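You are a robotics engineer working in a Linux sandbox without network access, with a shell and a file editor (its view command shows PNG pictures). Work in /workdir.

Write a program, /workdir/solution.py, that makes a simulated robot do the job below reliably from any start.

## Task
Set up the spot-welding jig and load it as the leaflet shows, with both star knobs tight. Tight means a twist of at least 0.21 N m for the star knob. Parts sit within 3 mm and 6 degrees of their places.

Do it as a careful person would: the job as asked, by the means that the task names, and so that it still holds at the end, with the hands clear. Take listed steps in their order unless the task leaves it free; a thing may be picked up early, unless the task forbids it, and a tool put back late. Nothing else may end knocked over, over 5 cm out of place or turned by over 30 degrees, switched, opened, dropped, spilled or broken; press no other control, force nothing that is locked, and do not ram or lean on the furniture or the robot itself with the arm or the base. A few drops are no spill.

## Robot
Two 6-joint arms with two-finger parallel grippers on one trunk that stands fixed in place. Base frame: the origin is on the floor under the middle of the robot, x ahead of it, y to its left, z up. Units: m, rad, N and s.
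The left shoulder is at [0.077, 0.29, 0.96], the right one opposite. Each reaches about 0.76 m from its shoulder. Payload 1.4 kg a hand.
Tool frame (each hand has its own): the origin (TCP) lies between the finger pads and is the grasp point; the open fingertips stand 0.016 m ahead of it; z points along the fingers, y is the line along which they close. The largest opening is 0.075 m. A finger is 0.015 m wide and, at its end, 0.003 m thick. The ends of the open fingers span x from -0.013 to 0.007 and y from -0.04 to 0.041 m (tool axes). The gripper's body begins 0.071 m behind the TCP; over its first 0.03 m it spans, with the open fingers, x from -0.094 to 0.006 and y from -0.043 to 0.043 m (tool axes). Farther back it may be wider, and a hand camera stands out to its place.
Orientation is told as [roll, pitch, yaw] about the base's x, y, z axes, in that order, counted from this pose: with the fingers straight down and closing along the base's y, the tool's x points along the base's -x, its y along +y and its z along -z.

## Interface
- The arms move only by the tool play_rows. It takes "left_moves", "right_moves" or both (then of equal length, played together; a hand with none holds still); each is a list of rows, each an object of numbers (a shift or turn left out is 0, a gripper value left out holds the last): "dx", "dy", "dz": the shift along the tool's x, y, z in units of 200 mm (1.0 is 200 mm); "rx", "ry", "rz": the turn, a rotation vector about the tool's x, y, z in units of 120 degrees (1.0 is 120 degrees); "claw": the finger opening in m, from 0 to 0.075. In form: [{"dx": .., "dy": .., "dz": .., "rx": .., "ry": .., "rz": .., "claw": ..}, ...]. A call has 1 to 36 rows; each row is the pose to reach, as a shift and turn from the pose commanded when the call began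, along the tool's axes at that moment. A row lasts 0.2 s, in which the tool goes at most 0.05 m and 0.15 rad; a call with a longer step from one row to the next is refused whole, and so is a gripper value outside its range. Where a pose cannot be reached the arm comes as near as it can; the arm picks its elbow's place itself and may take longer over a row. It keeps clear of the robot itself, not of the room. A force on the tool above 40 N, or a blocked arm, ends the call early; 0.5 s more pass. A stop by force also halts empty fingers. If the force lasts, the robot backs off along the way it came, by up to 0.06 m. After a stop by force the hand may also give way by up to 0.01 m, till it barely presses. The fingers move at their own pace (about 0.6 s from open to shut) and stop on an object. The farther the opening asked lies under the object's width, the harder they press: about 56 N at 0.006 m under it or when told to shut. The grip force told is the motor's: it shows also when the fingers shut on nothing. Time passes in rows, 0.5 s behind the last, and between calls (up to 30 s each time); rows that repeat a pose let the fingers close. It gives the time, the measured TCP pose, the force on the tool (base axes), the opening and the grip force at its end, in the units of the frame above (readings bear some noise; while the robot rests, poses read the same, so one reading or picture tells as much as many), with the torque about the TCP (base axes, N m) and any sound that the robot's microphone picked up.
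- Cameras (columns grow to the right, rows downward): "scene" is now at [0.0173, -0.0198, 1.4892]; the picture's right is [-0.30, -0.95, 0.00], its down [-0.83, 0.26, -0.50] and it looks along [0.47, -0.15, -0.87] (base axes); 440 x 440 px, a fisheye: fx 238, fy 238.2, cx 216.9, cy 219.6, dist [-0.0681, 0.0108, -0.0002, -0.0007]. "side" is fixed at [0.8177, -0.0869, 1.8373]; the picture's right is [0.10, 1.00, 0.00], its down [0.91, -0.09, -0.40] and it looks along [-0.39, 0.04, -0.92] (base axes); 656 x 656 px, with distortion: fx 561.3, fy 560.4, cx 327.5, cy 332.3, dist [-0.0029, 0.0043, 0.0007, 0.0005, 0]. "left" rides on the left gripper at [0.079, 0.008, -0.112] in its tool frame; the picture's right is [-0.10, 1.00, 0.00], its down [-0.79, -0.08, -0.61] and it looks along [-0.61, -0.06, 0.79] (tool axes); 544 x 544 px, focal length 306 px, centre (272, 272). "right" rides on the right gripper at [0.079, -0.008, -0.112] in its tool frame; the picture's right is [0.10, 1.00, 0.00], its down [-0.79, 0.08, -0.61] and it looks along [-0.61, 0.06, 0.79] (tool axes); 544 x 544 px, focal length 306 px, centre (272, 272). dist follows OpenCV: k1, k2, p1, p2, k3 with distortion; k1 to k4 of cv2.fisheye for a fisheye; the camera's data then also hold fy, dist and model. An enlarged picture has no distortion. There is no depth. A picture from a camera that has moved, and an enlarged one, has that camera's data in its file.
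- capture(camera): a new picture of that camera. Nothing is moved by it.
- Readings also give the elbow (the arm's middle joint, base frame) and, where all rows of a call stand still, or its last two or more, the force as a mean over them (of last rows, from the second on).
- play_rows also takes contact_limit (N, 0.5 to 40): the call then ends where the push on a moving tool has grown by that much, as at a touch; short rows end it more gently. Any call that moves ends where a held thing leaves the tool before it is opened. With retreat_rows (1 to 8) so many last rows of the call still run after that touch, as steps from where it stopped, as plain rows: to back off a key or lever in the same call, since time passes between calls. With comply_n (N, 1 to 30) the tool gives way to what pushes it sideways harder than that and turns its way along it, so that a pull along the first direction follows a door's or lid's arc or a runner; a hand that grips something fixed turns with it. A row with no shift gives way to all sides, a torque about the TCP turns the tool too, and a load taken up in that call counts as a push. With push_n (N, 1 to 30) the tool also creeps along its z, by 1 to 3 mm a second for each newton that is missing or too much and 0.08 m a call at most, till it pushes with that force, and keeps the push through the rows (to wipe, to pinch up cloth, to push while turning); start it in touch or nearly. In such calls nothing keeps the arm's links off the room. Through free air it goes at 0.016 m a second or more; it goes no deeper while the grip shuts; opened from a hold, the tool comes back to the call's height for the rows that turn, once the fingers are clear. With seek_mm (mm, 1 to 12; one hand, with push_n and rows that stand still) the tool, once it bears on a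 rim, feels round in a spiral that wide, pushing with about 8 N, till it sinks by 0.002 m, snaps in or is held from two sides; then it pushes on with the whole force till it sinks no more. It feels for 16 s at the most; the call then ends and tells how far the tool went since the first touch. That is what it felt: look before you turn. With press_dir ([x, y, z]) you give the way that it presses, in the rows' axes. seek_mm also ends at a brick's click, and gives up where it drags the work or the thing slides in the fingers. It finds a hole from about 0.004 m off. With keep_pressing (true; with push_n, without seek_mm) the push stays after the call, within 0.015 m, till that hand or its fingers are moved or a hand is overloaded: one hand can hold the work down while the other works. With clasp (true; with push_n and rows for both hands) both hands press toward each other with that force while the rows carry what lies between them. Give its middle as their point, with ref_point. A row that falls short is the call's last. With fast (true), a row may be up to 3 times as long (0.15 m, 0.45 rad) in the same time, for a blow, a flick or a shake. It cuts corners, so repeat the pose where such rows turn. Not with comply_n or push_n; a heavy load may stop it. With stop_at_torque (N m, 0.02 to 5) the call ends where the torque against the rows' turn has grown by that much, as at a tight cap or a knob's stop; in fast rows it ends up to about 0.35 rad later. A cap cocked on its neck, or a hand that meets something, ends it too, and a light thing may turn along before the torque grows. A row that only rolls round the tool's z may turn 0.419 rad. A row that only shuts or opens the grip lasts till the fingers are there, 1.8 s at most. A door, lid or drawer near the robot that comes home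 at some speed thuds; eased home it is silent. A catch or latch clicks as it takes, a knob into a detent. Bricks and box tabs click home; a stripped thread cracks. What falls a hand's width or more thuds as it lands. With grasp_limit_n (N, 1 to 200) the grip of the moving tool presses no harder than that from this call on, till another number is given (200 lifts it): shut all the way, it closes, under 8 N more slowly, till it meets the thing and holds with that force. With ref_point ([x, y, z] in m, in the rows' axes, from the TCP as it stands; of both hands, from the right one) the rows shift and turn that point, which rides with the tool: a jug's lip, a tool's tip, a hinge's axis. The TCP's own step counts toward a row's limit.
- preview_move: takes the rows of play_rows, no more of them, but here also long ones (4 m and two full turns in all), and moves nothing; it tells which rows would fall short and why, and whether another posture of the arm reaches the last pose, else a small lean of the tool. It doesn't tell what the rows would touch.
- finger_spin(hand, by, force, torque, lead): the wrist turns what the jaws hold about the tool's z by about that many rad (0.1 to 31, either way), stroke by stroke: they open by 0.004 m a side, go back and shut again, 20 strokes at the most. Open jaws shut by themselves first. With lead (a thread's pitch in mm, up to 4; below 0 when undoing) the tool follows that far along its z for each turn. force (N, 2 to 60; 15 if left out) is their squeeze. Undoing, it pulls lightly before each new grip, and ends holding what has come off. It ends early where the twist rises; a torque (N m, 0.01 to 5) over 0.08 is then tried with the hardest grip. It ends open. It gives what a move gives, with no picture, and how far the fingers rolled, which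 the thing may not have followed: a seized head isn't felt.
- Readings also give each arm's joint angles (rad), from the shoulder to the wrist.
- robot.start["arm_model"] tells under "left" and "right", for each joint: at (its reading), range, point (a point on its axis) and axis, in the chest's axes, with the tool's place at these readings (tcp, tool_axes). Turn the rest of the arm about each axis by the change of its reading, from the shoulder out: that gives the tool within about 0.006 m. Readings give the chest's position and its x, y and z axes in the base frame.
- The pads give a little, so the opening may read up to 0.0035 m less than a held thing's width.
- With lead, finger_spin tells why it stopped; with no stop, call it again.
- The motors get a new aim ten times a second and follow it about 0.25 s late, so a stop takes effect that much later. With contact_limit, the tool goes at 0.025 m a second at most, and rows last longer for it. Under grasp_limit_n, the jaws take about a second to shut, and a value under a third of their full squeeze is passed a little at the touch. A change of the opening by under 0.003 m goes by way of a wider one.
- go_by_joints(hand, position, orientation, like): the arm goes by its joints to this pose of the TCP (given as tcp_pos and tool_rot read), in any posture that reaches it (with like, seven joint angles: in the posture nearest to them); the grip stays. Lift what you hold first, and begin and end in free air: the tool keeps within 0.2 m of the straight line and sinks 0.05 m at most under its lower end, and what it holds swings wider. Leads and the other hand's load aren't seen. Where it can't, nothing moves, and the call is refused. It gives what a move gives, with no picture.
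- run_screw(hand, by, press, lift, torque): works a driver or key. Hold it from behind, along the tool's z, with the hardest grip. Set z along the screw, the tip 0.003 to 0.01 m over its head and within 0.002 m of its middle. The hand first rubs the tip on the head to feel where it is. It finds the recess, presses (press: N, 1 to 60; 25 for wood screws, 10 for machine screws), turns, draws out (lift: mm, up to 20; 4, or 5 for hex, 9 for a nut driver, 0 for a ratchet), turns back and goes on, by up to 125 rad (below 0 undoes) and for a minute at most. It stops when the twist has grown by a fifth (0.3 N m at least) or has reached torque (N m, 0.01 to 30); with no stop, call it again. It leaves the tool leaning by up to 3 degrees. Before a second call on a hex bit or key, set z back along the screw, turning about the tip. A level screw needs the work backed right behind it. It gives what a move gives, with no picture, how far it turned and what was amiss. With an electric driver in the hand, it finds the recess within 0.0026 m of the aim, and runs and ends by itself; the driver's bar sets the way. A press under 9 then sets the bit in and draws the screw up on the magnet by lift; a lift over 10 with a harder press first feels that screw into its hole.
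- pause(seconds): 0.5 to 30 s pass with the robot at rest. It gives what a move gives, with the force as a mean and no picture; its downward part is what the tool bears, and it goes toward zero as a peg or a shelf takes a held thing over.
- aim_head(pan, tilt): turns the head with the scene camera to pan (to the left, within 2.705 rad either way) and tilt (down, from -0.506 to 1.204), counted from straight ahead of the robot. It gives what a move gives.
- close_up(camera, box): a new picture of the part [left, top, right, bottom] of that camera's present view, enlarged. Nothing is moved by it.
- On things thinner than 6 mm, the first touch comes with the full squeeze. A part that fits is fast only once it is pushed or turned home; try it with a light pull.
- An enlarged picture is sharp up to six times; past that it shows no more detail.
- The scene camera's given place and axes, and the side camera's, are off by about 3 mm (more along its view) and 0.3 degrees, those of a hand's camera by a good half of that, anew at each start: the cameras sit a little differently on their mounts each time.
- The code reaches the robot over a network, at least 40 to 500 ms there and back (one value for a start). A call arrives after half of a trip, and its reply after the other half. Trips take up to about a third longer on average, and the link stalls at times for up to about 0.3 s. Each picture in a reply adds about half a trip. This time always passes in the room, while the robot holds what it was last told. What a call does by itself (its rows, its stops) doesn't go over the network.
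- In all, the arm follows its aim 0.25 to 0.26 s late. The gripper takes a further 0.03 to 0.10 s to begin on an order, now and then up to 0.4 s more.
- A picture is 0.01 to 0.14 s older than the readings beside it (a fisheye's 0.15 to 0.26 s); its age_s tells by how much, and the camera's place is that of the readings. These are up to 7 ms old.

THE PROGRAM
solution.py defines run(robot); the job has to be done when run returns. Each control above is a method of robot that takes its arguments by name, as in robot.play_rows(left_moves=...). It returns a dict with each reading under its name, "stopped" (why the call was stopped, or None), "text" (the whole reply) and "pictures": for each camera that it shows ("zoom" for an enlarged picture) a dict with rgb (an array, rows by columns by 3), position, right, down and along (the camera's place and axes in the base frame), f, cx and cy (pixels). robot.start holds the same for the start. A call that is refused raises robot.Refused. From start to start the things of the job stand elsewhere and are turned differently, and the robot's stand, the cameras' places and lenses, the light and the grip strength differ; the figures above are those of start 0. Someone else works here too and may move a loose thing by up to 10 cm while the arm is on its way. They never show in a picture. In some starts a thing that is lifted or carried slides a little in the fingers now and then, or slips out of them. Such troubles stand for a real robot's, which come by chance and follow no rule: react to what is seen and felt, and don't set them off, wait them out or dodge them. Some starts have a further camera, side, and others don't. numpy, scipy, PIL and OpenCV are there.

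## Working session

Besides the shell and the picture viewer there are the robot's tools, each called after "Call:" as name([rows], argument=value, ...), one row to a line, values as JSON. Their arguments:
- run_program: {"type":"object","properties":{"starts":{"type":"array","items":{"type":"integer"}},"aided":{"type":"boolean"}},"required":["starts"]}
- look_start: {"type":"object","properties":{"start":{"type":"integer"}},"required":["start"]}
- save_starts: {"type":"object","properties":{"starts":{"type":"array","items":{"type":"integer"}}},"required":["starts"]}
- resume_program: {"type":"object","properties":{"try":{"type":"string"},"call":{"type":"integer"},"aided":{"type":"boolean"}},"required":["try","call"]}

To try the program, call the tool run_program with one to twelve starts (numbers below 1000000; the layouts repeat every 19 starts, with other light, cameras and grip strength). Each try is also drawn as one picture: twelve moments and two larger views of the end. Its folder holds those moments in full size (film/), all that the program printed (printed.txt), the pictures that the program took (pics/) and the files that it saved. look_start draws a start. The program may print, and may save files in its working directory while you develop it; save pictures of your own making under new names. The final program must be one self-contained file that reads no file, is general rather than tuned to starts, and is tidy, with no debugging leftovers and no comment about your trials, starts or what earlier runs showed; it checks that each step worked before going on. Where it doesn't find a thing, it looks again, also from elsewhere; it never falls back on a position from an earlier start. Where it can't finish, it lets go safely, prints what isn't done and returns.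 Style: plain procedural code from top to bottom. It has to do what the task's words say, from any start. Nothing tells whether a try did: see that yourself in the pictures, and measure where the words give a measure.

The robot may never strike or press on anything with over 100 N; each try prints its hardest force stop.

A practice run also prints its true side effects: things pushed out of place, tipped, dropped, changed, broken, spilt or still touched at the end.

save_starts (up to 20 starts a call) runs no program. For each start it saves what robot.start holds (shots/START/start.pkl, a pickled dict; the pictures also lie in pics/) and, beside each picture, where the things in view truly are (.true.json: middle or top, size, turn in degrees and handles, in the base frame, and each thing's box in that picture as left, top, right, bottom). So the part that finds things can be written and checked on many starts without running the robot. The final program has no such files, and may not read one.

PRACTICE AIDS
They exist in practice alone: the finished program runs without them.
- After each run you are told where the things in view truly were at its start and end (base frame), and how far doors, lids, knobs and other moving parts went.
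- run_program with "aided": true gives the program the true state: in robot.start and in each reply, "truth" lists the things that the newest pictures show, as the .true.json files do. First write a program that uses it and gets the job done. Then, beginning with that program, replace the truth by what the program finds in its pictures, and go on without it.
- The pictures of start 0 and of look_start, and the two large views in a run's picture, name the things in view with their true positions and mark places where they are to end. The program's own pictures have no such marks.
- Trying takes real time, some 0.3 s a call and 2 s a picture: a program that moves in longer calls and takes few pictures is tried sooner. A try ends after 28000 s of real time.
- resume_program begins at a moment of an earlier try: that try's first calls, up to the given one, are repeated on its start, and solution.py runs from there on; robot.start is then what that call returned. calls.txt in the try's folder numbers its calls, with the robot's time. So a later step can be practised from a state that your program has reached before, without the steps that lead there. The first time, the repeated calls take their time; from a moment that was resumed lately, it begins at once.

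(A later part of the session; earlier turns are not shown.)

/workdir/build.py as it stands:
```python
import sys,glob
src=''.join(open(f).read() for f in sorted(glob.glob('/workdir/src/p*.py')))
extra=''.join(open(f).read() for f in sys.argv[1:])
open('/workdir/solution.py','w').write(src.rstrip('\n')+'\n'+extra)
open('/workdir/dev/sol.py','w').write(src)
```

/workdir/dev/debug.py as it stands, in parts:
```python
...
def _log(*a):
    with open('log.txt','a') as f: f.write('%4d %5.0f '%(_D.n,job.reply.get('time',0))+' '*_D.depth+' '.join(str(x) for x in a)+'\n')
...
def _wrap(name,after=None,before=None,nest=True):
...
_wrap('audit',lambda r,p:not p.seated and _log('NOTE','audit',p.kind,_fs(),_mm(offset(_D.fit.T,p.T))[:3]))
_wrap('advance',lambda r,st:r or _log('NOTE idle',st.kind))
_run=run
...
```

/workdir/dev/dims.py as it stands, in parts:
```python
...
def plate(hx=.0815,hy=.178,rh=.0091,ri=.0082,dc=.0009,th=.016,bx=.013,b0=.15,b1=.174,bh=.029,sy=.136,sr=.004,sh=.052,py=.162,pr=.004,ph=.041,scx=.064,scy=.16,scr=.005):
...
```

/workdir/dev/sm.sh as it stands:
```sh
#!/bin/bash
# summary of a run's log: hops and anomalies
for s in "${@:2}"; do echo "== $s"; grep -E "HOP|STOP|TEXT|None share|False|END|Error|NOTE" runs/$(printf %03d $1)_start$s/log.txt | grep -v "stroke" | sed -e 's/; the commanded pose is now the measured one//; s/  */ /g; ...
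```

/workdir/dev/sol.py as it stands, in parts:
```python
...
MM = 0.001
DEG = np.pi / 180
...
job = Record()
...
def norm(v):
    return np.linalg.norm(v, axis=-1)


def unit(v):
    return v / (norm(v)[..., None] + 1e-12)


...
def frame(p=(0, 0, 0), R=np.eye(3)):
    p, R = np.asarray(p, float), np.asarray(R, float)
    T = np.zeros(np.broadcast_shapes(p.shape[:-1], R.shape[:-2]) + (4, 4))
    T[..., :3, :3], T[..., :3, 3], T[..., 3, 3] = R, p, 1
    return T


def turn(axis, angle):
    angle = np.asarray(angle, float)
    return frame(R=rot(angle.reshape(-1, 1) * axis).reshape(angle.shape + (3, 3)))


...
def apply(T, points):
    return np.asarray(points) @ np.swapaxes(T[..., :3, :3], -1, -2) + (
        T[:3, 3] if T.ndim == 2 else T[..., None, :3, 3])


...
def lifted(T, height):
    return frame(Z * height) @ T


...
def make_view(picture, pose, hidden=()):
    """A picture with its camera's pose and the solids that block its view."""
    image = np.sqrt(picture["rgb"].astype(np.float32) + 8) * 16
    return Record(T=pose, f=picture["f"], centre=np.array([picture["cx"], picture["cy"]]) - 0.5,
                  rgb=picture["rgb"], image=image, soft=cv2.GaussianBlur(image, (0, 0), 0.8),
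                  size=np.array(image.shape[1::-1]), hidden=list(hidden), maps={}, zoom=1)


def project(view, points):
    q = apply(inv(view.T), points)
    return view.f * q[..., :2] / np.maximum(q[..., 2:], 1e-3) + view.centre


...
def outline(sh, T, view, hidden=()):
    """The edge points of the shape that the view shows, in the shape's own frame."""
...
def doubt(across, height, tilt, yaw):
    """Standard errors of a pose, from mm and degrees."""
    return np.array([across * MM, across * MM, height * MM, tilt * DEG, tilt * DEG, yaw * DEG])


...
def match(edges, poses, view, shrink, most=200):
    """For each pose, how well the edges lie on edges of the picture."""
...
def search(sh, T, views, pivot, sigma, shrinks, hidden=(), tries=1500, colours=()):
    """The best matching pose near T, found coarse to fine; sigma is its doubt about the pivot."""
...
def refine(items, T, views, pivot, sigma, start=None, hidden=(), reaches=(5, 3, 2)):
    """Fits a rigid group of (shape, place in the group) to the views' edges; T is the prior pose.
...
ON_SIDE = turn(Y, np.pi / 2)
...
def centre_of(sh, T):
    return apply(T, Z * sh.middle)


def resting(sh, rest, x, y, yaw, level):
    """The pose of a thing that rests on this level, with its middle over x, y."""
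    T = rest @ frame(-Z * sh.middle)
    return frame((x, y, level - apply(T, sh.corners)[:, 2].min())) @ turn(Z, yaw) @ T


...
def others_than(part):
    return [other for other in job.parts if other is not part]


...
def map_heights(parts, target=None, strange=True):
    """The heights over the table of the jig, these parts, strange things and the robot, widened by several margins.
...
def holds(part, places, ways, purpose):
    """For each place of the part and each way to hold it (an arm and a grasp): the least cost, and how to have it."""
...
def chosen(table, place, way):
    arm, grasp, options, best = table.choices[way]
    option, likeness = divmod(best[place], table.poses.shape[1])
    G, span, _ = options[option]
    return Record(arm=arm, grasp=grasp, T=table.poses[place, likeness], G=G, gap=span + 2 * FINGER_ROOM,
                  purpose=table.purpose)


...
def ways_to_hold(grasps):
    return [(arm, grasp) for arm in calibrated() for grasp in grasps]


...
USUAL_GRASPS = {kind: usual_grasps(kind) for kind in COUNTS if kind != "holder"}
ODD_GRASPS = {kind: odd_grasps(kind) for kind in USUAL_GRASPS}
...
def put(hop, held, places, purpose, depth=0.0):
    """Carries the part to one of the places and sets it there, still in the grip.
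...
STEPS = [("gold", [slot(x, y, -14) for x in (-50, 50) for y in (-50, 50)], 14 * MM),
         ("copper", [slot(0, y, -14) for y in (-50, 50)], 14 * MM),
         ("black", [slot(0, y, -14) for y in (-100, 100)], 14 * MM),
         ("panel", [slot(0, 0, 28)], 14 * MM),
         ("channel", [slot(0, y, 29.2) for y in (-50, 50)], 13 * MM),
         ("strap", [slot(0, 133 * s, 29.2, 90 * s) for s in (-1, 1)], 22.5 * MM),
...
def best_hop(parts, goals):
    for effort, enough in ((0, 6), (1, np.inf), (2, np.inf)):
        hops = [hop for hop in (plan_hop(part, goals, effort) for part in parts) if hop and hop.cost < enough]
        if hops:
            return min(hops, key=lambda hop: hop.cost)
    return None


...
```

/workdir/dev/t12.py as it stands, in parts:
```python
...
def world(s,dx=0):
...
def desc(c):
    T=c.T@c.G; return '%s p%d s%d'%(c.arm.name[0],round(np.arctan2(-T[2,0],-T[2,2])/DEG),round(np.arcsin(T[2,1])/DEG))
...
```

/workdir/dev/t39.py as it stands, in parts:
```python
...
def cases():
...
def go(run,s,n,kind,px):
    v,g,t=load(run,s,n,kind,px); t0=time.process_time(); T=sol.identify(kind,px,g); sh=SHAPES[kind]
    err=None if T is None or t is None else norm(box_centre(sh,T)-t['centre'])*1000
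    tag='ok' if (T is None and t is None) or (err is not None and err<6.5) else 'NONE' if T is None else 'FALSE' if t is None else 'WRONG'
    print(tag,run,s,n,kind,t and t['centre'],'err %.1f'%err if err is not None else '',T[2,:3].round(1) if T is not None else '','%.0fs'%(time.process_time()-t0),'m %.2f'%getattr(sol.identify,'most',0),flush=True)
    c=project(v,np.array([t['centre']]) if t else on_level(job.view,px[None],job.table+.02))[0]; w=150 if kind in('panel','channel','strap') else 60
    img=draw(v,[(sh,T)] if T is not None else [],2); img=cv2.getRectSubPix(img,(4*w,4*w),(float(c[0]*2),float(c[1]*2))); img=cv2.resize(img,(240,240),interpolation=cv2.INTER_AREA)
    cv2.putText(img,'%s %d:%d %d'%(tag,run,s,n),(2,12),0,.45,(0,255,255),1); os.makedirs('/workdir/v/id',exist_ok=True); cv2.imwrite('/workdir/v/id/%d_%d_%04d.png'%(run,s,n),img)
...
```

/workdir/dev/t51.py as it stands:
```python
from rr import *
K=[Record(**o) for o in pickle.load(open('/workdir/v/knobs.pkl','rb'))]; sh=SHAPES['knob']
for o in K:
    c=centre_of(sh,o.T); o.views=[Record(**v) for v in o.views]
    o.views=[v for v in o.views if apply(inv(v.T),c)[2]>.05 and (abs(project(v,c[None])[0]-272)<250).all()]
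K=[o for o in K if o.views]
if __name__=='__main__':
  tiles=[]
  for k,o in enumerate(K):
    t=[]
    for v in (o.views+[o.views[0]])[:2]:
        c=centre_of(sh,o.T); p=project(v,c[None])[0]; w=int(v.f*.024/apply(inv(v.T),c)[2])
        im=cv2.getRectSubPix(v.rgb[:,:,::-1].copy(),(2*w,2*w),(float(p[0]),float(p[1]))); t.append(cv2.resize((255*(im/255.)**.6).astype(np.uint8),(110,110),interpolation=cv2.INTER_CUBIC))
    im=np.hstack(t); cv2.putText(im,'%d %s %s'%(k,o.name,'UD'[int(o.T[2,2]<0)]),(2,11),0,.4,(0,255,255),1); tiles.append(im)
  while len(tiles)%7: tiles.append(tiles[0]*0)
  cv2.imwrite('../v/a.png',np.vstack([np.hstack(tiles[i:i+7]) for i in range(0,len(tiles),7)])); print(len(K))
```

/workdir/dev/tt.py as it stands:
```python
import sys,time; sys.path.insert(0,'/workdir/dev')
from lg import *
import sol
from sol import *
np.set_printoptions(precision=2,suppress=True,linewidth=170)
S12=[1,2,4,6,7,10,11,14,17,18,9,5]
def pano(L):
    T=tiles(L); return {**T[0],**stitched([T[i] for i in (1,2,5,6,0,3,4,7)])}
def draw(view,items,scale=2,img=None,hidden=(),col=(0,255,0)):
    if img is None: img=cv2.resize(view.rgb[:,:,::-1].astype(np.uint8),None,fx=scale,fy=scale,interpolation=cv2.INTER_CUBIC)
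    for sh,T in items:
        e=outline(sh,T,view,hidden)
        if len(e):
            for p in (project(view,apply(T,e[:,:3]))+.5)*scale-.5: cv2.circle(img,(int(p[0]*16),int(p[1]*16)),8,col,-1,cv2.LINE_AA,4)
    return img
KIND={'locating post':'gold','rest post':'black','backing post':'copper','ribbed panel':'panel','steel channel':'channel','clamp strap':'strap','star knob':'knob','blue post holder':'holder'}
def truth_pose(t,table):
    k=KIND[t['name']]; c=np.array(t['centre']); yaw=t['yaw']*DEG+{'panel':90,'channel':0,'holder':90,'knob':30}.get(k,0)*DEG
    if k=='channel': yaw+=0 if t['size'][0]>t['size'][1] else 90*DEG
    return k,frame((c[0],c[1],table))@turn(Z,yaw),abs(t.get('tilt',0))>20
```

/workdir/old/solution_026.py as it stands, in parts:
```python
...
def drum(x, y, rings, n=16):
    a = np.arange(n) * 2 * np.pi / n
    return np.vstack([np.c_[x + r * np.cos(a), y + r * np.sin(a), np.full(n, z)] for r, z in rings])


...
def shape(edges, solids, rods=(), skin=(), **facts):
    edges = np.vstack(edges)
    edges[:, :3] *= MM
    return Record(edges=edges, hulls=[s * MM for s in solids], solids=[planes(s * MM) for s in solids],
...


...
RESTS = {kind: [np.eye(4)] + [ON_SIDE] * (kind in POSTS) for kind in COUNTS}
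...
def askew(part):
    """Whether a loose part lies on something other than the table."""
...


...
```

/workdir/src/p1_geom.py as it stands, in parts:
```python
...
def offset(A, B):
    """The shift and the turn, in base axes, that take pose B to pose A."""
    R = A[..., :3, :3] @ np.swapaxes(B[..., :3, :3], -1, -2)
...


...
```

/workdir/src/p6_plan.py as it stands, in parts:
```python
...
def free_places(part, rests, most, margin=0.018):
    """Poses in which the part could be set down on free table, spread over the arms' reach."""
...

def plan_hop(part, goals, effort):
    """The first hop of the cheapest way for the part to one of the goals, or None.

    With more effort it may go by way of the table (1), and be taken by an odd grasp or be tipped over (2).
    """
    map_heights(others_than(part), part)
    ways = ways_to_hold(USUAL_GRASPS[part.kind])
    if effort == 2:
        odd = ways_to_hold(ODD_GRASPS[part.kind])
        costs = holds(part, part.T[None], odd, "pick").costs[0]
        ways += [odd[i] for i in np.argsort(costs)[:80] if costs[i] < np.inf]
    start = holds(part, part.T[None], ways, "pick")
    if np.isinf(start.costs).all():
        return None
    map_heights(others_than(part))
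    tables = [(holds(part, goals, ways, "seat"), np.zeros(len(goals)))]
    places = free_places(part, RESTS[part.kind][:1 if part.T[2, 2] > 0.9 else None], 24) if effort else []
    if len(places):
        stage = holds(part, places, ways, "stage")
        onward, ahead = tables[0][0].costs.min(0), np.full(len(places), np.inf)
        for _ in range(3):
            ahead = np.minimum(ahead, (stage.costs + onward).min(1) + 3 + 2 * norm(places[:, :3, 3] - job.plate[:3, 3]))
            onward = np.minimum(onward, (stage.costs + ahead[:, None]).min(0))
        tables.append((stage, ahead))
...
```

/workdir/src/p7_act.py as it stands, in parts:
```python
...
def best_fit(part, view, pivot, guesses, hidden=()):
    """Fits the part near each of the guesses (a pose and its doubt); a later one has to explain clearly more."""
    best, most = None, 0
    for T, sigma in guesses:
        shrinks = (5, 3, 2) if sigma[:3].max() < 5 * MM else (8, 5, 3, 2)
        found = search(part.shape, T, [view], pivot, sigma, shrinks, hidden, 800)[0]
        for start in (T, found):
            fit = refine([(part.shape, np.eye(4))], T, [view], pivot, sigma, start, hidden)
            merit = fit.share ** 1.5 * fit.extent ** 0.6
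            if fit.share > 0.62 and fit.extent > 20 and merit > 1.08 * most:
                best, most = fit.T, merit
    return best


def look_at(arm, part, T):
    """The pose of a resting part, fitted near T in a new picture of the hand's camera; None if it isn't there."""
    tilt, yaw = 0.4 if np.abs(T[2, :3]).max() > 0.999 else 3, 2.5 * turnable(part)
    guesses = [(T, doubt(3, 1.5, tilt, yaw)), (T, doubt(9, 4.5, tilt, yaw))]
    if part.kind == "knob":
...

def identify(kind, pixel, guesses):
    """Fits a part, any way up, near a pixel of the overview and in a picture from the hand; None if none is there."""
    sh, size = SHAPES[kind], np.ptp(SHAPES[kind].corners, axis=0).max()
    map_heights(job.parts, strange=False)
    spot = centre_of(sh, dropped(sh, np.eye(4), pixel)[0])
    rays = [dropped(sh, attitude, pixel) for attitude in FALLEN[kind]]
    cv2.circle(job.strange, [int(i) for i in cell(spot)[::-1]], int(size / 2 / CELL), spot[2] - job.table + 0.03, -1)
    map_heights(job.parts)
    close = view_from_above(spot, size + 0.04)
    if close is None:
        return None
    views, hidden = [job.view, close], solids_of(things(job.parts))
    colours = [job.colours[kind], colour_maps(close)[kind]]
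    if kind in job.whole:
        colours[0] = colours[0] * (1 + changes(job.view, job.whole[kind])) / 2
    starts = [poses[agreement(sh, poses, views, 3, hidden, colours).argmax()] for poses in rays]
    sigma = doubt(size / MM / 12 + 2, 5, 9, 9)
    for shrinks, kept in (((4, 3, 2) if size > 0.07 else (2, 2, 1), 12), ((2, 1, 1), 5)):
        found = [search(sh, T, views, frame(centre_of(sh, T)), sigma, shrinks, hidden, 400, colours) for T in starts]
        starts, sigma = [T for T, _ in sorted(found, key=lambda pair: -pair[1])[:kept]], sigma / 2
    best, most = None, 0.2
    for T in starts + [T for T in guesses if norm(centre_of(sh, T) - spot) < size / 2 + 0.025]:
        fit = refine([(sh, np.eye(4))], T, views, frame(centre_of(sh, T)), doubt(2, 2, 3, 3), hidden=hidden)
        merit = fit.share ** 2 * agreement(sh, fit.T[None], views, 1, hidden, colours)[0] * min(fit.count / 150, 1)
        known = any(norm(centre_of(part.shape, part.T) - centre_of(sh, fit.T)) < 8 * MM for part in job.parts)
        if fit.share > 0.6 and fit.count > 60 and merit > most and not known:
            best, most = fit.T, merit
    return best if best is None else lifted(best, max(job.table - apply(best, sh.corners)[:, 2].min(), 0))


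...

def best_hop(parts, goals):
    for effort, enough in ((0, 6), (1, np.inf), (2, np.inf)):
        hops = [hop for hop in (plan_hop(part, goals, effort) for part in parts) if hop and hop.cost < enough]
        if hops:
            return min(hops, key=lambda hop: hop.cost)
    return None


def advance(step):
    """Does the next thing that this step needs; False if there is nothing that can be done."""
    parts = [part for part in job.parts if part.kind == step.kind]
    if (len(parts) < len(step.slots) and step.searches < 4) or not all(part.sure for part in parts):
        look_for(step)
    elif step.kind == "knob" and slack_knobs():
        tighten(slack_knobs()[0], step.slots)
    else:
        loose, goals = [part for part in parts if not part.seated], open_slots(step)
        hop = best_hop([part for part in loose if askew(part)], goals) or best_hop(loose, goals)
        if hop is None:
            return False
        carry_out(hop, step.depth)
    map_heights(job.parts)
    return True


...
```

View /workdir/v/a.png

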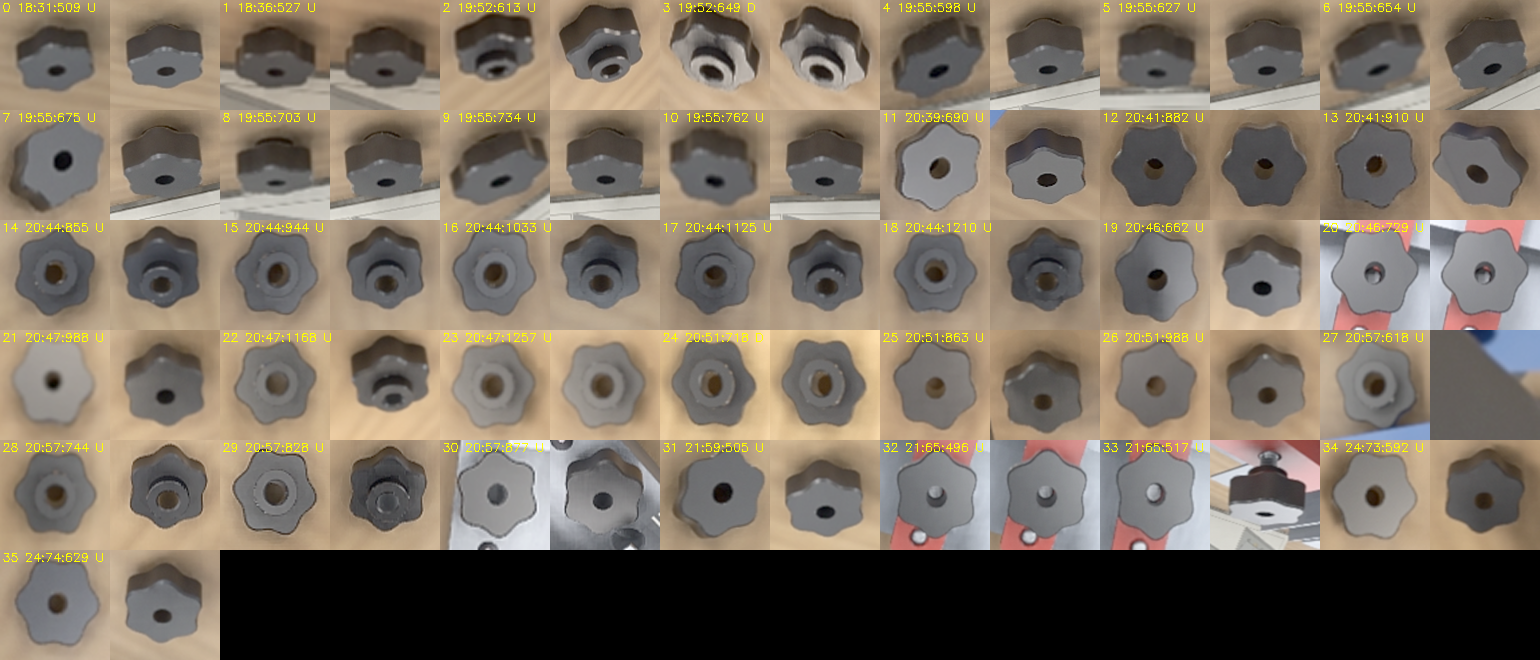

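```bash
cd /workdir/dev; export OMP_NUM_THREADS=1; cat > t52.py <<'E'
from t51 import *
DOWNS={2,3,14,15,16,17,18,22,23,24,27,28,29}
FLIP=frame(Z*9*MM)@turn(X,np.pi)@frame(-Z*9*MM)
def relief(v,T):
    r,a=np.arange(6,12.6,.5)*MM,np.arange(36)*10*DEG
    P=np.stack([np.outer(np.cos(a),r),np.outer(np.sin(a),r),np.full((36,len(r)),18*MM)],-1)
    q=project(v,apply(T,P.reshape(-1,3))).reshape(36,-1,2).astype(np.float32)
    g=np.log(cv2.remap(v.soft,q[...,0],q[...,1],cv2.INTER_CUBIC).mean(2))
    g=sum(np.roll(g,k,0) for k in(-1,0,1))/3
    A=np.c_[np.ones(len(r)),r]; res=g-g@np.linalg.pinv(A).T@A.T
    return 1000*res.std(1).mean(),1000*np.median(res.std(1))
rows=[]
for k,o in enumerate(K):
    for j,v in enumerate(o.views):
        w=make_view({'rgb':v.rgb,'f':v.f,'cx':v.centre[0]+.5,'cy':v.centre[1]+.5},v.T,v.hidden)
        U=o.T if o.T[2,2]>0 else o.T@FLIP; fs=[]
        for T in (U,U@FLIP):
            pv=frame(centre_of(sh,T)); best=None
            for dz in (0,-7 if T is U else 7):
              T0=lifted(T,dz*MM); S=search(sh,T0,[w],pv,doubt(3,3,1,8),(3,2,1),o.hid,800)[0]
              f=refine([(sh,np.eye(4))],T0,[w],pv,doubt(3,3,1,8),S,o.hid); f.m=match(outline(sh,f.T,w,o.hid),f.T[None],w,1)[0]
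              if best is None or f.share*f.m>best.share*best.m: best=f
            fs.append(best)
        d=unit(w.T[:3,3]-centre_of(sh,U))
        print(k,j,'DOWN' if k in DOWNS else 'up  ','ang %2.0f'%(np.arccos(d[2])/DEG),'relief %.1f %.1f'%relief(w,fs[0].T),'| share %.2f %.2f match %.3f %.3f ext %d %d'%(fs[0].share,fs[1].share,fs[0].m,fs[1].m,fs[0].extent,fs[1].extent))
E
python3 t52.py > ../v/o.txt; sort -k3,3 -k5,5n ../v/o.txt | cut -c1-90
```

```text
14 0 DOWN ang  3 relief 30.6 24.1 | share 0.99 0.81 match 0.493 0.381 ext 49 55
23 0 DOWN ang  4 relief 27.8 18.1 | share 1.00 0.93 match 0.420 0.340 ext 47 59
29 0 DOWN ang  4 relief 31.2 32.4 | share 0.96 0.92 match 0.494 0.392 ext 43 60
16 0 DOWN ang  6 relief 32.0 27.4 | share 0.95 0.91 match 0.455 0.362 ext 49 63
22 0 DOWN ang  6 relief 20.2 18.5 | share 0.95 0.93 match 0.470 0.380 ext 38 49
15 0 DOWN ang  7 relief 26.7 25.3 | share 0.95 0.96 match 0.454 0.371 ext 44 65
28 0 DOWN ang  7 relief 26.8 25.3 | share 0.95 0.88 match 0.472 0.394 ext 48 58
18 0 DOWN ang  8 relief 35.6 34.9 | share 0.94 0.91 match 0.460 0.368 ext 45 57
24 0 DOWN ang  9 relief 37.0 26.5 | share 0.94 0.88 match 0.488 0.428 ext 49 61
27 0 DOWN ang  9 relief 37.8 23.1 | share 0.94 0.95 match 0.410 0.341 ext 48 70
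17 0 DOWN ang 11 relief 31.1 18.8 | share 0.95 0.98 match 0.438 0.379 ext 43 57
18 1 DOWN ang 24 relief 70.8 55.3 | share 0.87 0.86 match 0.355 0.324 ext 50 62
29 1 DOWN ang 26 relief 80.9 53.0 | share 0.89 0.88 match 0.387 0.328 ext 49 59
28 1 DOWN ang 28 relief 83.4 90.8 | share 0.86 0.90 match 0.413 0.371 ext 54 64
28 2 DOWN ang 29 relief 80.4 83.9 | share 0.91 0.90 match 0.413 0.375 ext 54 63
15 1 DOWN ang 32 relief 88.0 94.7 | share 0.85 0.82 match 0.399 0.390 ext 53 60
17 1 DOWN ang 32 relief 84.4 94.3 | share 0.86 0.83 match 0.397 0.395 ext 47 62
16 1 DOWN ang 33 relief 80.2 84.7 | share 0.82 0.91 match 0.379 0.398 ext 51 68
14 1 DOWN ang 35 relief 57.7 47.9 | share 0.89 0.92 match 0.404 0.417 ext 54 64
14 2 DOWN ang 35 relief 56.9 47.1 | share 0.87 0.90 match 0.408 0.394 ext 57 69
15 2 DOWN ang 35 relief 80.4 71.8 | share 0.89 0.84 match 0.406 0.399 ext 58 64
16 2 DOWN ang 36 relief 76.8 75.2 | share 0.86 0.93 match 0.388 0.420 ext 52 65
3 0 DOWN ang 48 relief 90.2 81.0 | share 0.89 0.96 match 0.382 0.421 ext 49 51
22 1 DOWN ang 52 relief 50.7 56.4 | share 0.81 0.92 match 0.400 0.450 ext 60 66
22 2 DOWN ang 55 relief 49.4 55.6 | share 0.73 0.96 match 0.371 0.451 ext 53 67
2 1 DOWN ang 58 relief 72.8 73.8 | share 0.80 0.94 match 0.353 0.440 ext 60 71
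27 1 DOWN ang 59 relief 0.9 0.9 | share 1.00 1.00 match 0.000 0.000 ext 1 2
2 0 DOWN ang 61 relief 66.1 62.3 | share 0.89 0.98 match 0.389 0.463 ext 27 32
2 2 DOWN ang 64 relief 63.8 59.9 | share 0.80 0.96 match 0.347 0.442 ext 55 62
33 0 up   ang  4 relief 1.6 1.6 | share 1.00 0.75 match 0.492 0.341 ext 59 57
30 0 up   ang  5 relief 1.5 1.5 | share 1.00 0.77 match 0.532 0.380 ext 37 39
35 0 up   ang  5 relief 1.4 1.3 | share 1.00 0.76 match 0.459 0.338 ext 38 34
20 0 up   ang  6 relief 0.9 0.8 | share 0.99 0.70 match 0.508 0.356 ext 64 55
13 0 up   ang  8 relief 1.9 1.8 | share 0.99 0.75 match 0.407 0.305 ext 43 37
34 0 up   ang  8 relief 0.9 0.8 | share 1.00 0.76 match 0.485 0.346 ext 41 45
21 0 up   ang  9 relief 1.4 1.4 | share 1.00 0.72 match 0.407 0.280 ext 32 26
26 0 up   ang  9 relief 2.1 1.9 | share 1.00 0.77 match 0.501 0.379 ext 47 42
32 0 up   ang 11 relief 1.6 1.5 | share 0.99 0.68 match 0.442 0.326 ext 64 54
25 0 up   ang 12 relief 2.1 2.1 | share 1.00 0.73 match 0.465 0.333 ext 57 45
12 0 up   ang 14 relief 3.4 3.3 | share 0.98 0.64 match 0.439 0.302 ext 58 39
19 0 up   ang 14 relief 2.9 2.7 | share 0.98 0.65 match 0.467 0.287 ext 63 51
11 0 up   ang 19 relief 1.5 1.1 | share 1.00 0.63 match 0.512 0.299 ext 45 37
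31 0 up   ang 21 relief 1.0 1.0 | share 0.98 0.64 match 0.458 0.235 ext 57 45
7 0 up   ang 30 relief 1.8 1.7 | share 0.99 0.66 match 0.461 0.273 ext 41 30
26 1 up   ang 32 relief 1.4 1.2 | share 0.95 0.68 match 0.443 0.292 ext 63 54
30 1 up   ang 32 relief 5.5 3.9 | share 0.94 0.75 match 0.417 0.273 ext 56 50
34 1 up   ang 32 relief 2.6 2.5 | share 0.76 0.59 match 0.411 0.310 ext 52 45
25 1 up   ang 33 relief 5.6 5.8 | share 0.94 0.73 match 0.448 0.287 ext 63 57
13 1 up   ang 36 relief 2.5 1.3 | share 0.94 0.62 match 0.488 0.295 ext 68 54
21 1 up   ang 38 relief 3.1 2.8 | share 0.91 0.67 match 0.464 0.311 ext 58 52
19 1 up   ang 41 relief 2.2 1.8 | share 0.92 0.72 match 0.501 0.365 ext 59 51
35 1 up   ang 43 relief 2.1 1.8 | share 0.89 0.74 match 0.492 0.362 ext 60 57
31 1 up   ang 46 relief 1.1 1.1 | share 0.93 0.74 match 0.497 0.370 ext 63 54
11 1 up   ang 49 relief 1.9 1.5 | share 0.99 0.73 match 0.508 0.341 ext 60 54
0 0 up   ang 53 relief 2.5 1.8 | share 0.99 0.81 match 0.483 0.367 ext 34 31
10 0 up   ang 54 relief 3.8 2.0 | share 0.97 0.81 match 0.466 0.329 ext 31 31
4 0 up   ang 54 relief 3.6 2.5 | share 0.95 0.78 match 0.402 0.272 ext 33 33
9 0 up   ang 58 relief 4.2 2.0 | share 0.96 0.74 match 0.429 0.289 ext 39 33
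6 0 up   ang 59 relief 3.5 1.8 | share 0.93 0.76 match 0.381 0.269 ext 35 32
0 1 up   ang 60 relief 1.4 1.2 | share 0.89 0.78 match 0.442 0.333 ext 56 50
6 1 up   ang 60 relief 2.1 2.0 | share 0.82 0.73 match 0.367 0.290 ext 53 58
5 1 up   ang 61 relief 1.6 1.6 | share 0.80 0.75 match 0.367 0.289 ext 55 47
7 1 up   ang 61 relief 1.9 1.8 | share 0.84 0.74 match 0.376 0.308 ext 55 48
1 0 up   ang 62 relief 5.7 2.4 | share 0.97 0.77 match 0.394 0.278 ext 32 30
10 1 up   ang 62 relief 1.8 1.7 | share 0.85 0.77 match 0.367 0.305 ext 54 51
4 1 up   ang 62 relief 2.3 2.2 | share 0.84 0.73 match 0.373 0.289 ext 58 48
5 0 up   ang 62 relief 4.6 1.9 | share 0.94 0.80 match 0.407 0.296 ext 31 30
9 1 up   ang 62 relief 2.0 1.7 | share 0.78 0.74 match 0.380 0.296 ext 53 48
8 1 up   ang 63 relief 1.8 1.7 | share 0.87 0.71 match 0.373 0.283 ext 55 43
8 0 up   ang 68 relief 6.8 5.5 | share 0.96 0.80 match 0.376 0.275 ext 30 28
33 1 up   ang 70 relief 2.1 1.6 | share 0.84 0.70 match 0.463 0.331 ext 48 50
```

```bash
cd /workdir
grep -E "HOP|NOTE|RESULT|STOP" runs/020_start51/log.txt | awk '$1>=700 && $1<=1000' | cut -c1-190; echo;  grep -E "HOP|NOTE|RESULT|STOP" runs/019_start52/log.txt | awk '$1>=640' | cut -c1-190 | head -20; grep -h "STEP" runs/020_start*/log.txt | awk '{print $5,$6}' | sort | uniq -c | tr '\n' ';'
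```

```text
 704  1946   NOTE DROP knob [0.3 0.6 0.8]
 708  1954  RESULT False 
 718  1985  NOTE identify knob [280. 331.] (array([0.32, 0.65, 0.74]), 'up', array([-0.01, -0.03, -1.  ])) share 0.89 n 333
 722  1985  HOP knob left [0.5  0.7  0.76] yaw26 p34 s0 -> left [0.46 0.33 0.82] yaw15 p34 s0 seat  cost 4.2 w 31 real 1955
 730  2016   NOTE DROP knob [0.48 0.37 0.85]
 734  2024  RESULT False 
 742  2052  NOTE identify knob [527. 190.] None share 0.58 n 332
 751  2080  NOTE identify knob [533. 193.] None share 0.68 n 301
 755  2080  HOP knob left [0.5  0.4  0.76] yaw97 p0 s0 -> left [0.46 0.34 0.82] yaw105 p0 s0 seat  cost 2.1 w 31 real 2075
 768  2116  RESULT False 
 776  2143  NOTE identify knob [533. 193.] None share 0.57 n 302
 780  2143  HOP knob left [0.5  0.4  0.76] yaw-83 p20 s0 -> left [0.46 0.33 0.82] yaw30 p20 s0 seat  cost 2.7 w 31 real 2145
 793  2180  RESULT False 
 804  2215  NOTE identify knob [533. 193.] (array([0.5 , 0.39, 0.75]), 'up', array([-0.3 ,  0.87,  0.39])) share 0.71 n 286
 808  2215  HOP knob left [0.5  0.4  0.76] yaw104 p-22 s10 -> left [0.31 0.2  0.76] yaw-90 p44 s0 stage odd cost 14.3 w 31 real 2221
 820  2252  RESULT staged 
 828  2279  NOTE identify knob [538. 193.] (array([0.5 , 0.4 , 0.75]), 'up', array([ 0.24,  0.97, -0.04])) share 0.87 n 262
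 832  2279  HOP knob left [0.5  0.4  0.77] yaw-10 p14 s2 -> left [ 0.4  -0.08  0.76] yaw0 p0 s-40 tip odd cost 31.8 w 18 real 2284
 852  2342  RESULT staged 
 863  2379  NOTE identify knob [909. 265.] (array([ 0.4 , -0.07,  0.75]), 'up', array([-0.05,  0.02,  1.  ])) share 1.00 n 321
 867  2379  HOP knob left [ 0.4  -0.07  0.76] yaw3 p8 s-2 -> left [0.46 0.33 0.82] yaw90 p10 s0 seat  cost 2.6 w 31 real 2395
 882  2432    NOTE thread True [-0.6  0.7  1.6 -0.4 -0.1  1.1] F [-3.1, -1.0, -11.2]
 886  2438  RESULT True 
 891  2447  HOP tighten
 945  2666    STOP play_rows stopped in row 3 (left hand): the torque grew by the amount asked; the commanded pose is now the measured one
 947  2669     NOTE go_by_joints []
 950  2674    STOP play_rows stopped in row 3 (left hand): the torque grew by the amount asked; the commanded pose is now the measured one
 950  2674   NOTE screwed True z 0.3
 955  2682   NOTE go_by_joints []
 960  2690  HOP knob left [0.31 0.65 0.76] yaw134 p-38 s-1 -> left [ 0.45 -0.07  0.76] yaw0 p50 s-30 tip odd cost 43.4 w 31 real 2751
 977  2743  RESULT staged 
 988  2785  NOTE identify knob [910. 238.] (array([ 0.44, -0.07,  0.75]), 'up', array([0.05, 0.  , 1.  ])) share 0.99 n 319
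 992  2785  HOP knob left [ 0.44 -0.07  0.76] yaw-133 p7 s6 -> left [0.46 0.06 0.82] yaw60 p10 s0 seat  cost 2.9 w 31 real 2819

 649  1686  NOTE identify knob [867. 107.] (array([ 0.65, -0.02,  0.75]), 'up', array([-0.01,  0.02, -1.  ])) share 0.96 n 346
 653  1686 NOTE idle knob
 657  1686 NOTE idle knob
 661  1686 NOTE idle knob
      1 black False;      7 black True;      2 channel False;      6 channel True;      2 copper False;      6 copper True;      1 gold False;      7 gold True;      4 knob False;      4 knob True;      8 panel True;      8 strap True;
```

```bash
cd /workdir/dev; export OMP_NUM_THREADS=1; cat > t53.py <<'E'
from t12 import *
import sol
def setup():
    world(1,0); print(job.plate[:3,3],[(p.kind,p.T[:2,3].round(3).tolist()) for p in job.parts if p.kind in('holder','black')])
    G=[p for p in job.parts if p.kind=='gold']; slots=job.plate@np.array(STEPS[0][1])
    for p,x in zip(G[:3],slots): p.T=x; p.seated=True
    g=G[3]; g.T=resting(g.shape,ON_SIDE,.482-.002,.402+.001,-20*DEG,.74)
    return g,slots[3:]
if __name__=='__main__':
    g,goals=setup()
    def picks():
        map_heights(others_than(g),g); ways=ways_to_hold(USUAL_GRASPS['gold']+ODD_GRASPS['gold']); t=holds(g,g.T[None],ways,'pick'); c=t.costs[0]
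        print(np.isfinite(c).sum(),[(desc(chosen(t,0,i)),ways[i][1].width,round(c[i],1)) for i in np.argsort(c)[:4] if c[i]<np.inf])
    picks()
    b=min((p for p in job.parts if p.kind=='black'),key=lambda p:norm(p.T[:3,3]-g.T[:3,3])); job.parts.remove(b); picks()
    h=best_hop([g],goals); print(h and (desc(h.pick),desc(h.put),h.put.purpose,h.cost))
E
python3 t53.py
```

```text
[0.46 0.2  0.76] [('black', [0.518, 0.392]), ('black', [0.297, 0.211]), ('holder', [0.44, 0.475])]
0 []
76 [('l p5 s0', 0.056, np.float64(5.1)), ('l p5 s0', 0.056, np.float64(5.1)), ('l p5 s0', 0.056, np.float64(5.1)), ('l p5 s0', 0.056, np.float64(5.1))]
('l p5 s0', 'l p-10 s0', 'stage', np.float64(16.990686675983447))
```

```bash
cd /workdir; python3 - <<'E'
import re
p='src/p7_act.py'; s=open(p).read()
s=s.replace('''def identify(kind, pixel, guesses):''','''def wrong_way_up(T, view):
    """Whether a knob that was fitted at T lies the other way up: its outline is alike, but only its top is plain."""
    facing, radii = unit(view.T[:3, 3] - T[:3, 3]) @ T[:3, 2], np.arange(6, 12.6, 0.5)
    rings = drum(0, 0, [(r, 18 if facing > 0 else 7) for r in radii], 36) * MM
    pixels = project(view, apply(T, rings)).reshape(len(radii), -1, 2).astype(np.float32)
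    light = np.log(cv2.remap(view.soft, pixels, None, cv2.INTER_CUBIC, borderMode=cv2.BORDER_REPLICATE).mean(2))
    plain = np.median(np.polyfit(radii, light, 1, full=True)[1]) / len(radii) < 0.011 ** 2
    return abs(facing) > 0.4 and plain != (facing > 0)


def identify(kind, pixel, guesses):''')
s=s.replace('''            best, most = fit.T, merit
    return best if best is None else lifted(best, max(job.table - apply(best, sh.corners)[:, 2].min(), 0))
''','''            best, most = fit.T, merit
    if best is None:
        return None
    if kind == "knob" and wrong_way_up(best, close):
        T = best @ frame(Z * 25 * MM) @ turn(X, np.pi)
        best = refine([(sh, np.eye(4))], T, views, frame(centre_of(sh, T)), doubt(2, 5, 3, 3), hidden=hidden).T
    return lifted(best, max(job.table - apply(best, sh.corners)[:, 2].min(), 0))
''')
s=s.replace('''def best_hop(parts, goals):
    for effort, enough in ((0, 6), (1, np.inf), (2, np.inf)):
        hops = [hop for hop in (plan_hop(part, goals, effort) for part in parts) if hop and hop.cost < enough]
        if hops:
            return min(hops, key=lambda hop: hop.cost)
    return None
''','''def best_hop(parts, goals, purpose="seat"):
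    for effort, enough in ((0, 6), (1, np.inf), (2, np.inf)):
        hops = [hop for hop in (plan_hop(part, goals, purpose, effort) for part in parts) if hop and hop.cost < enough]
        if hops:
            return min(hops, key=lambda hop: hop.cost)
    return None


def apart(part, other):
    outers = [apply(thing.T, np.vstack([thing.shape.skin, thing.shape.corners])) for thing in (part, other)]
    return norm(outers[0][:, None, :2] - outers[1][:, :2]).min()


def clearing_hop(parts, goals):
    """A hop that sets aside a loose neighbour which keeps the hand from one of these parts, or None."""
    everything = job.parts
    for part in parts:
        loose = [other for other in others_than(part) if not other.seated and other.kind != "holder"]
        near = sorted((other for other in loose if apart(part, other) < 0.06), key=lambda other: apart(part, other))
        job.parts = [other for other in everything if other not in near]
        freed = near and best_hop([part], goals)
        job.parts = everything
        for other in near if freed else ():
            map_heights(job.parts)
            places = free_places(other, RESTS[other.kind], 24)
            places = places[norm(offset(places, part.T)[:, :2]) > 0.1 + other.shape.corners.max()]
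            hop = best_hop([other], places, "stage") if len(places) else None
            if hop:
                return hop
    return None
''')
s=s.replace('''        hop = best_hop([part for part in loose if askew(part)], goals) or best_hop(loose, goals)
''','''        hop = (best_hop([part for part in loose if askew(part)], goals) or best_hop(loose, goals)
               or clearing_hop(loose, goals))
''')
open(p,'w').write(s)
p='src/p6_plan.py'; s=open(p).read()
s=s.replace('def plan_hop(part, goals, effort):','def plan_hop(part, goals, purpose, effort):').replace('holds(part, goals, ways, "seat"), np.zeros','holds(part, goals, ways, purpose), np.zeros')
open(p,'w').write(s)
E
sed -n 1,90p src/p1_geom.py | grep -n -A6 "class Record\|def offset"; python3 build.py dev/debug.py > /dev/null; cp old/solution_026.py /tmp/keep.py; python3 build.py; cd dev; export OMP_NUM_THREADS=1
cat > t54.py <<'E'
from t39 import *
f=sol.wrong_way_up
def g(T,view):
    facing, radii = unit(view.T[:3, 3] - T[:3, 3]) @ T[:3, 2], np.arange(6, 12.6, 0.5)
    rings = drum(0, 0, [(r, 18 if facing > 0 else 7) for r in radii], 36) * MM
    pixels = project(view, apply(T, rings)).reshape(len(radii), -1, 2).astype(np.float32)
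    light = np.log(cv2.remap(view.soft, pixels, None, cv2.INTER_CUBIC).mean(2))
    r=f(T,view); print('[f %.2f relief %.1f %s]'%(facing,1000*np.sqrt(np.median(np.polyfit(radii, light, 1, full=True)[1]) / len(radii)),'FLIP'*int(r)),end=' '); return r
sol.wrong_way_up=g
for c in [c for c in cases() if c[3]=='knob'][int(sys.argv[1])::2]: go(*c)
E
(python3 t54.py 0 > ../v/id0.txt 2>&1 & python3 t54.py 1 > ../v/id1.txt 2>&1; wait); cat ../v/id0.txt ../v/id1.txt | sed 's/knob \[[^]]*\]//; s/ m 0.00//' | sort -k4,4n | cut -c1-100
python3 - <<'E'
from t53 import *
g,goals=setup(); t=time.time(); print(best_hop([g],goals)); h=clearing_hop([g],goals); print(h.part.kind,desc(h.pick),desc(h.put),h.put.T[:3,3],h.put.purpose,h.cost,time.time()-t)
E
```

```text
14:class Record:
15-    """A plain bag of named values."""
16-
17-    def __init__(self, **values):
18-        vars(self).update(values)
19-
20-
--
73:def offset(A, B):
74-    """The shift and the turn, in base axes, that take pose B to pose A."""
75-    R = A[..., :3, :3] @ np.swapaxes(B[..., :3, :3], -1, -2)
76-    return np.concatenate([A[..., :3, 3] - B[..., :3, 3], rotvec(R)], -1)
77-
78-
79-def lifted(T, height):
[f 1.00 relief 0.9 ] ok 24 73 592  err 0.9 [ 0.  -0.1  1. ] 4s
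[f 0.94 relief 1.5 ] ok 21 59 505  err 2.5 [-0. -0.  1.] 3s
[f 0.99 relief 1.5 ] ok 20 44 1242  err 3.0 [ 0. -0.  1.] 3s
[f 0.93 relief 1.6 ] ok 20 39 690  err 1.7 [0.1 0.  1. ] 3s
[f 0.98 relief 1.6 ] ok 20 47 988  err 1.1 [-0.  0.  1.] 3s
[f 0.99 relief 1.8 ] ok 24 74 629  err 2.9 [0. 0. 1.] 4s
[f 1.00 relief 1.8 ] ok 20 57 877  err 1.9 [-0. -0.  1.] 3s
[f 0.86 relief 1.9 ] ok 20 39 548  err 0.8 [0.4 0.3 0.9] 3s
[f 1.00 relief 1.9 ] ok 21 65 517  err 0.7 [-0. -0.  1.] 3s
[f 0.88 relief 2.1 ] ok 20 40 877  err 3.4 [-0.4  0.1  0.9] 3s
[f 0.99 relief 2.2 ] ok 20 41 910  err 2.1 [-0.  0.  1.] 3s
[f 0.99 relief 2.2 ] ok 20 51 988  err 1.5 [-0.  -0.1  1. ] 3s
[f 0.63 relief 2.3 ] ok 18 31 509  err 6.0 [0. 0. 1.] 3s
[f 0.99 relief 2.5 ] ok 21 65 496  err 1.0 [ 0. -0.  1.] 4s
[f 0.53 relief 2.6 ] ok 19 55 627  err 1.2 [-0.  0.  1.] 3s
[f 0.97 relief 2.7 ] FALSE 20 44 1387 knob None  [-0.1  0.5  0.9] 2s
[f 0.52 relief 2.9 ] ok 18 36 527  err 5.7 [0. 0. 1.] 3s
[f 0.78 relief 2.9 ] ok 20 57 645  err 1.2 [-0.4  0.3  0.8] 4s
[f 0.99 relief 2.9 ] ok 20 51 863  err 1.1 [-0. -0.  1.] 3s
[f 0.08 relief 3.4 ] FALSE 18 19 418 knob None  [ 0.2  1.  -0.1] 3s
[f 0.28 relief 3.5 ] ok 19 52 590  err 1.3 [0.3 0.9 0.4] 4s
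[f 0.36 relief 3.7 ] ok 18 23 489  err 1.4 [-0.3  0.6  0.7] 3s
[f 0.93 relief 3.7 ] ok 19 52 562  err 0.7 [-0.3  0.6  0.7] 3s
[f 0.07 relief 3.8 ] WRONG 20 40 914  err 12.2 [-0.3  0.9  0.2] 4s
[f 0.63 relief 3.8 ] ok 19 55 598  err 0.9 [0. 0. 1.] 5s
[f 0.98 relief 3.8 ] ok 20 41 882  err 1.8 [-0.  0.  1.] 2s
[f 0.48 relief 4.6 ] FALSE 18 19 432 knob None  [0.1 1.  0.2] 2s
[f 0.03 relief 5.2 ] WRONG 20 51 742  err 18.4 [0.3 0.9 0.2] 5s
[f 0.06 relief 5.4 ] FALSE 18 19 425 knob None  [-0.1  0.9  0.3] 3s
[f 0.13 relief 6.3 ] ok 20 39 525  err 6.0 [-0.   1.  -0.2] 3s
[f 0.07 relief 9.0 ] FALSE 18 19 411 knob None  [-0.1  1.   0.2] 3s
[f 0.99 relief 19.1 FLIP] ok 20 47 1168  err 2.7 [ 0.  0. -1.] 4s
[f -0.06 relief 19.9 ] ok 20 51 751  err 2.6 [0.2 1.  0. ] 3s
[f 0.98 relief 20.5 FLIP] ok 20 44 1125  err 1.5 [ 0.  0. -1.] 3s
[f -0.08 relief 21.0 ] ok 20 51 776  err 1.2 [ 0.3  1.  -0. ] 4s
[f 1.00 relief 21.7 FLIP] ok 20 47 1257  err 1.3 [ 0.  -0.1 -1. ] 3s
[f 0.99 relief 24.1 FLIP] ok 20 57 744  err 2.0 [ 0.1 -0.  -1. ] 3s
[f 0.99 relief 25.5 FLIP] ok 20 44 1033  err 1.1 [ 0. -0. -1.] 3s
[f 0.99 relief 27.8 FLIP] ok 20 51 718  err 1.8 [-0. -0. -1.] 3s
[f 1.00 relief 29.1 FLIP] ok 20 44 855  err 2.2 [-0.  0. -1.] 3s
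[f 1.00 relief 31.4 FLIP] ok 20 44 944  err 3.3 [-0. -0. -1.] 3s
[f -0.28 relief 32.8 ] ok 20 47 1119  err 2.0 [-0.3  1.   0.1] 4s
[f 1.00 relief 35.5 FLIP] ok 20 57 828  err 2.0 [ 0. -0. -1.] 3s
[f 1.00 relief 35.6 FLIP] ok 20 57 618  err 2.0 [-0.  -0.1 -1. ] 3s
[f 1.00 relief 41.4 FLIP] ok 20 44 1210  err 3.3 [-0.  -0.1 -1. ] 3s
[f -0.64 relief 47.1 ] ok 20 40 968  err 5.1 [ 0.3  0.8 -0.5] 3s
[f -0.68 relief 47.8 ] ok 20 40 905  err 6.5 [ 0.4  0.8 -0.5] 4s
[f -0.47 relief 50.4 ] ok 19 52 613  err 0.9 [-0. -0. -1.] 4s
[f -0.65 relief 101.4 ] ok 19 52 649  err 0.6 [ 0.  0. -1.] 3s
ok 20 46 662 knob None   3s
ok 20 46 713 knob None   3s
ok 20 46 722 knob None   3s
ok 20 46 729 knob None   3s
NONE 20 40 1079    3s
ok 20 44 1396 knob None   4s
[0.46 0.2  0.76] [('black', [0.518, 0.392]), ('black', [0.297, 0.211]), ('holder', [0.44, 0.475])]
None
black l p10 s0 l p10 s0 [0.28 0.05 0.74] stage 0.6618879338863761 12.36998200416565
```

```bash
cd /workdir
python3 - <<'E'
p='dev/debug.py'; s=open(p).read()
s=s.replace("_wrap('advance',","_wrap('clearing_hop',lambda r,*a:_log('NOTE clearing',r and r.part.kind))\n_wrap('wrong_way_up',lambda r,*a:r and _log('NOTE flipped'))\n_wrap('advance',")
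open(p,'w').write(s)
E
python3 build.py dev/debug.py dev/inject.py; cat dev/sn.sh
```

```text
#!/bin/bash
# short summary: sn.sh RUN START [FROM [TO]]
bash /workdir/dev/sm.sh $1 $2 | awk -v a=${3:-0} -v b=${4:-99999} '$1>=a && $1<=b' | grep -v "go_by_joints\|NOTE play_rows\|heard\|torque grew\|thread True" | sed -e 's/(array(//; s/array(//; s/)//g; s/NOTE //; s/^ *\([0-9]*\) [0-9]*/\1/; s/ *, */,/g; s/0\././g; s/share //; s/cost //' | cut -c1-115
```

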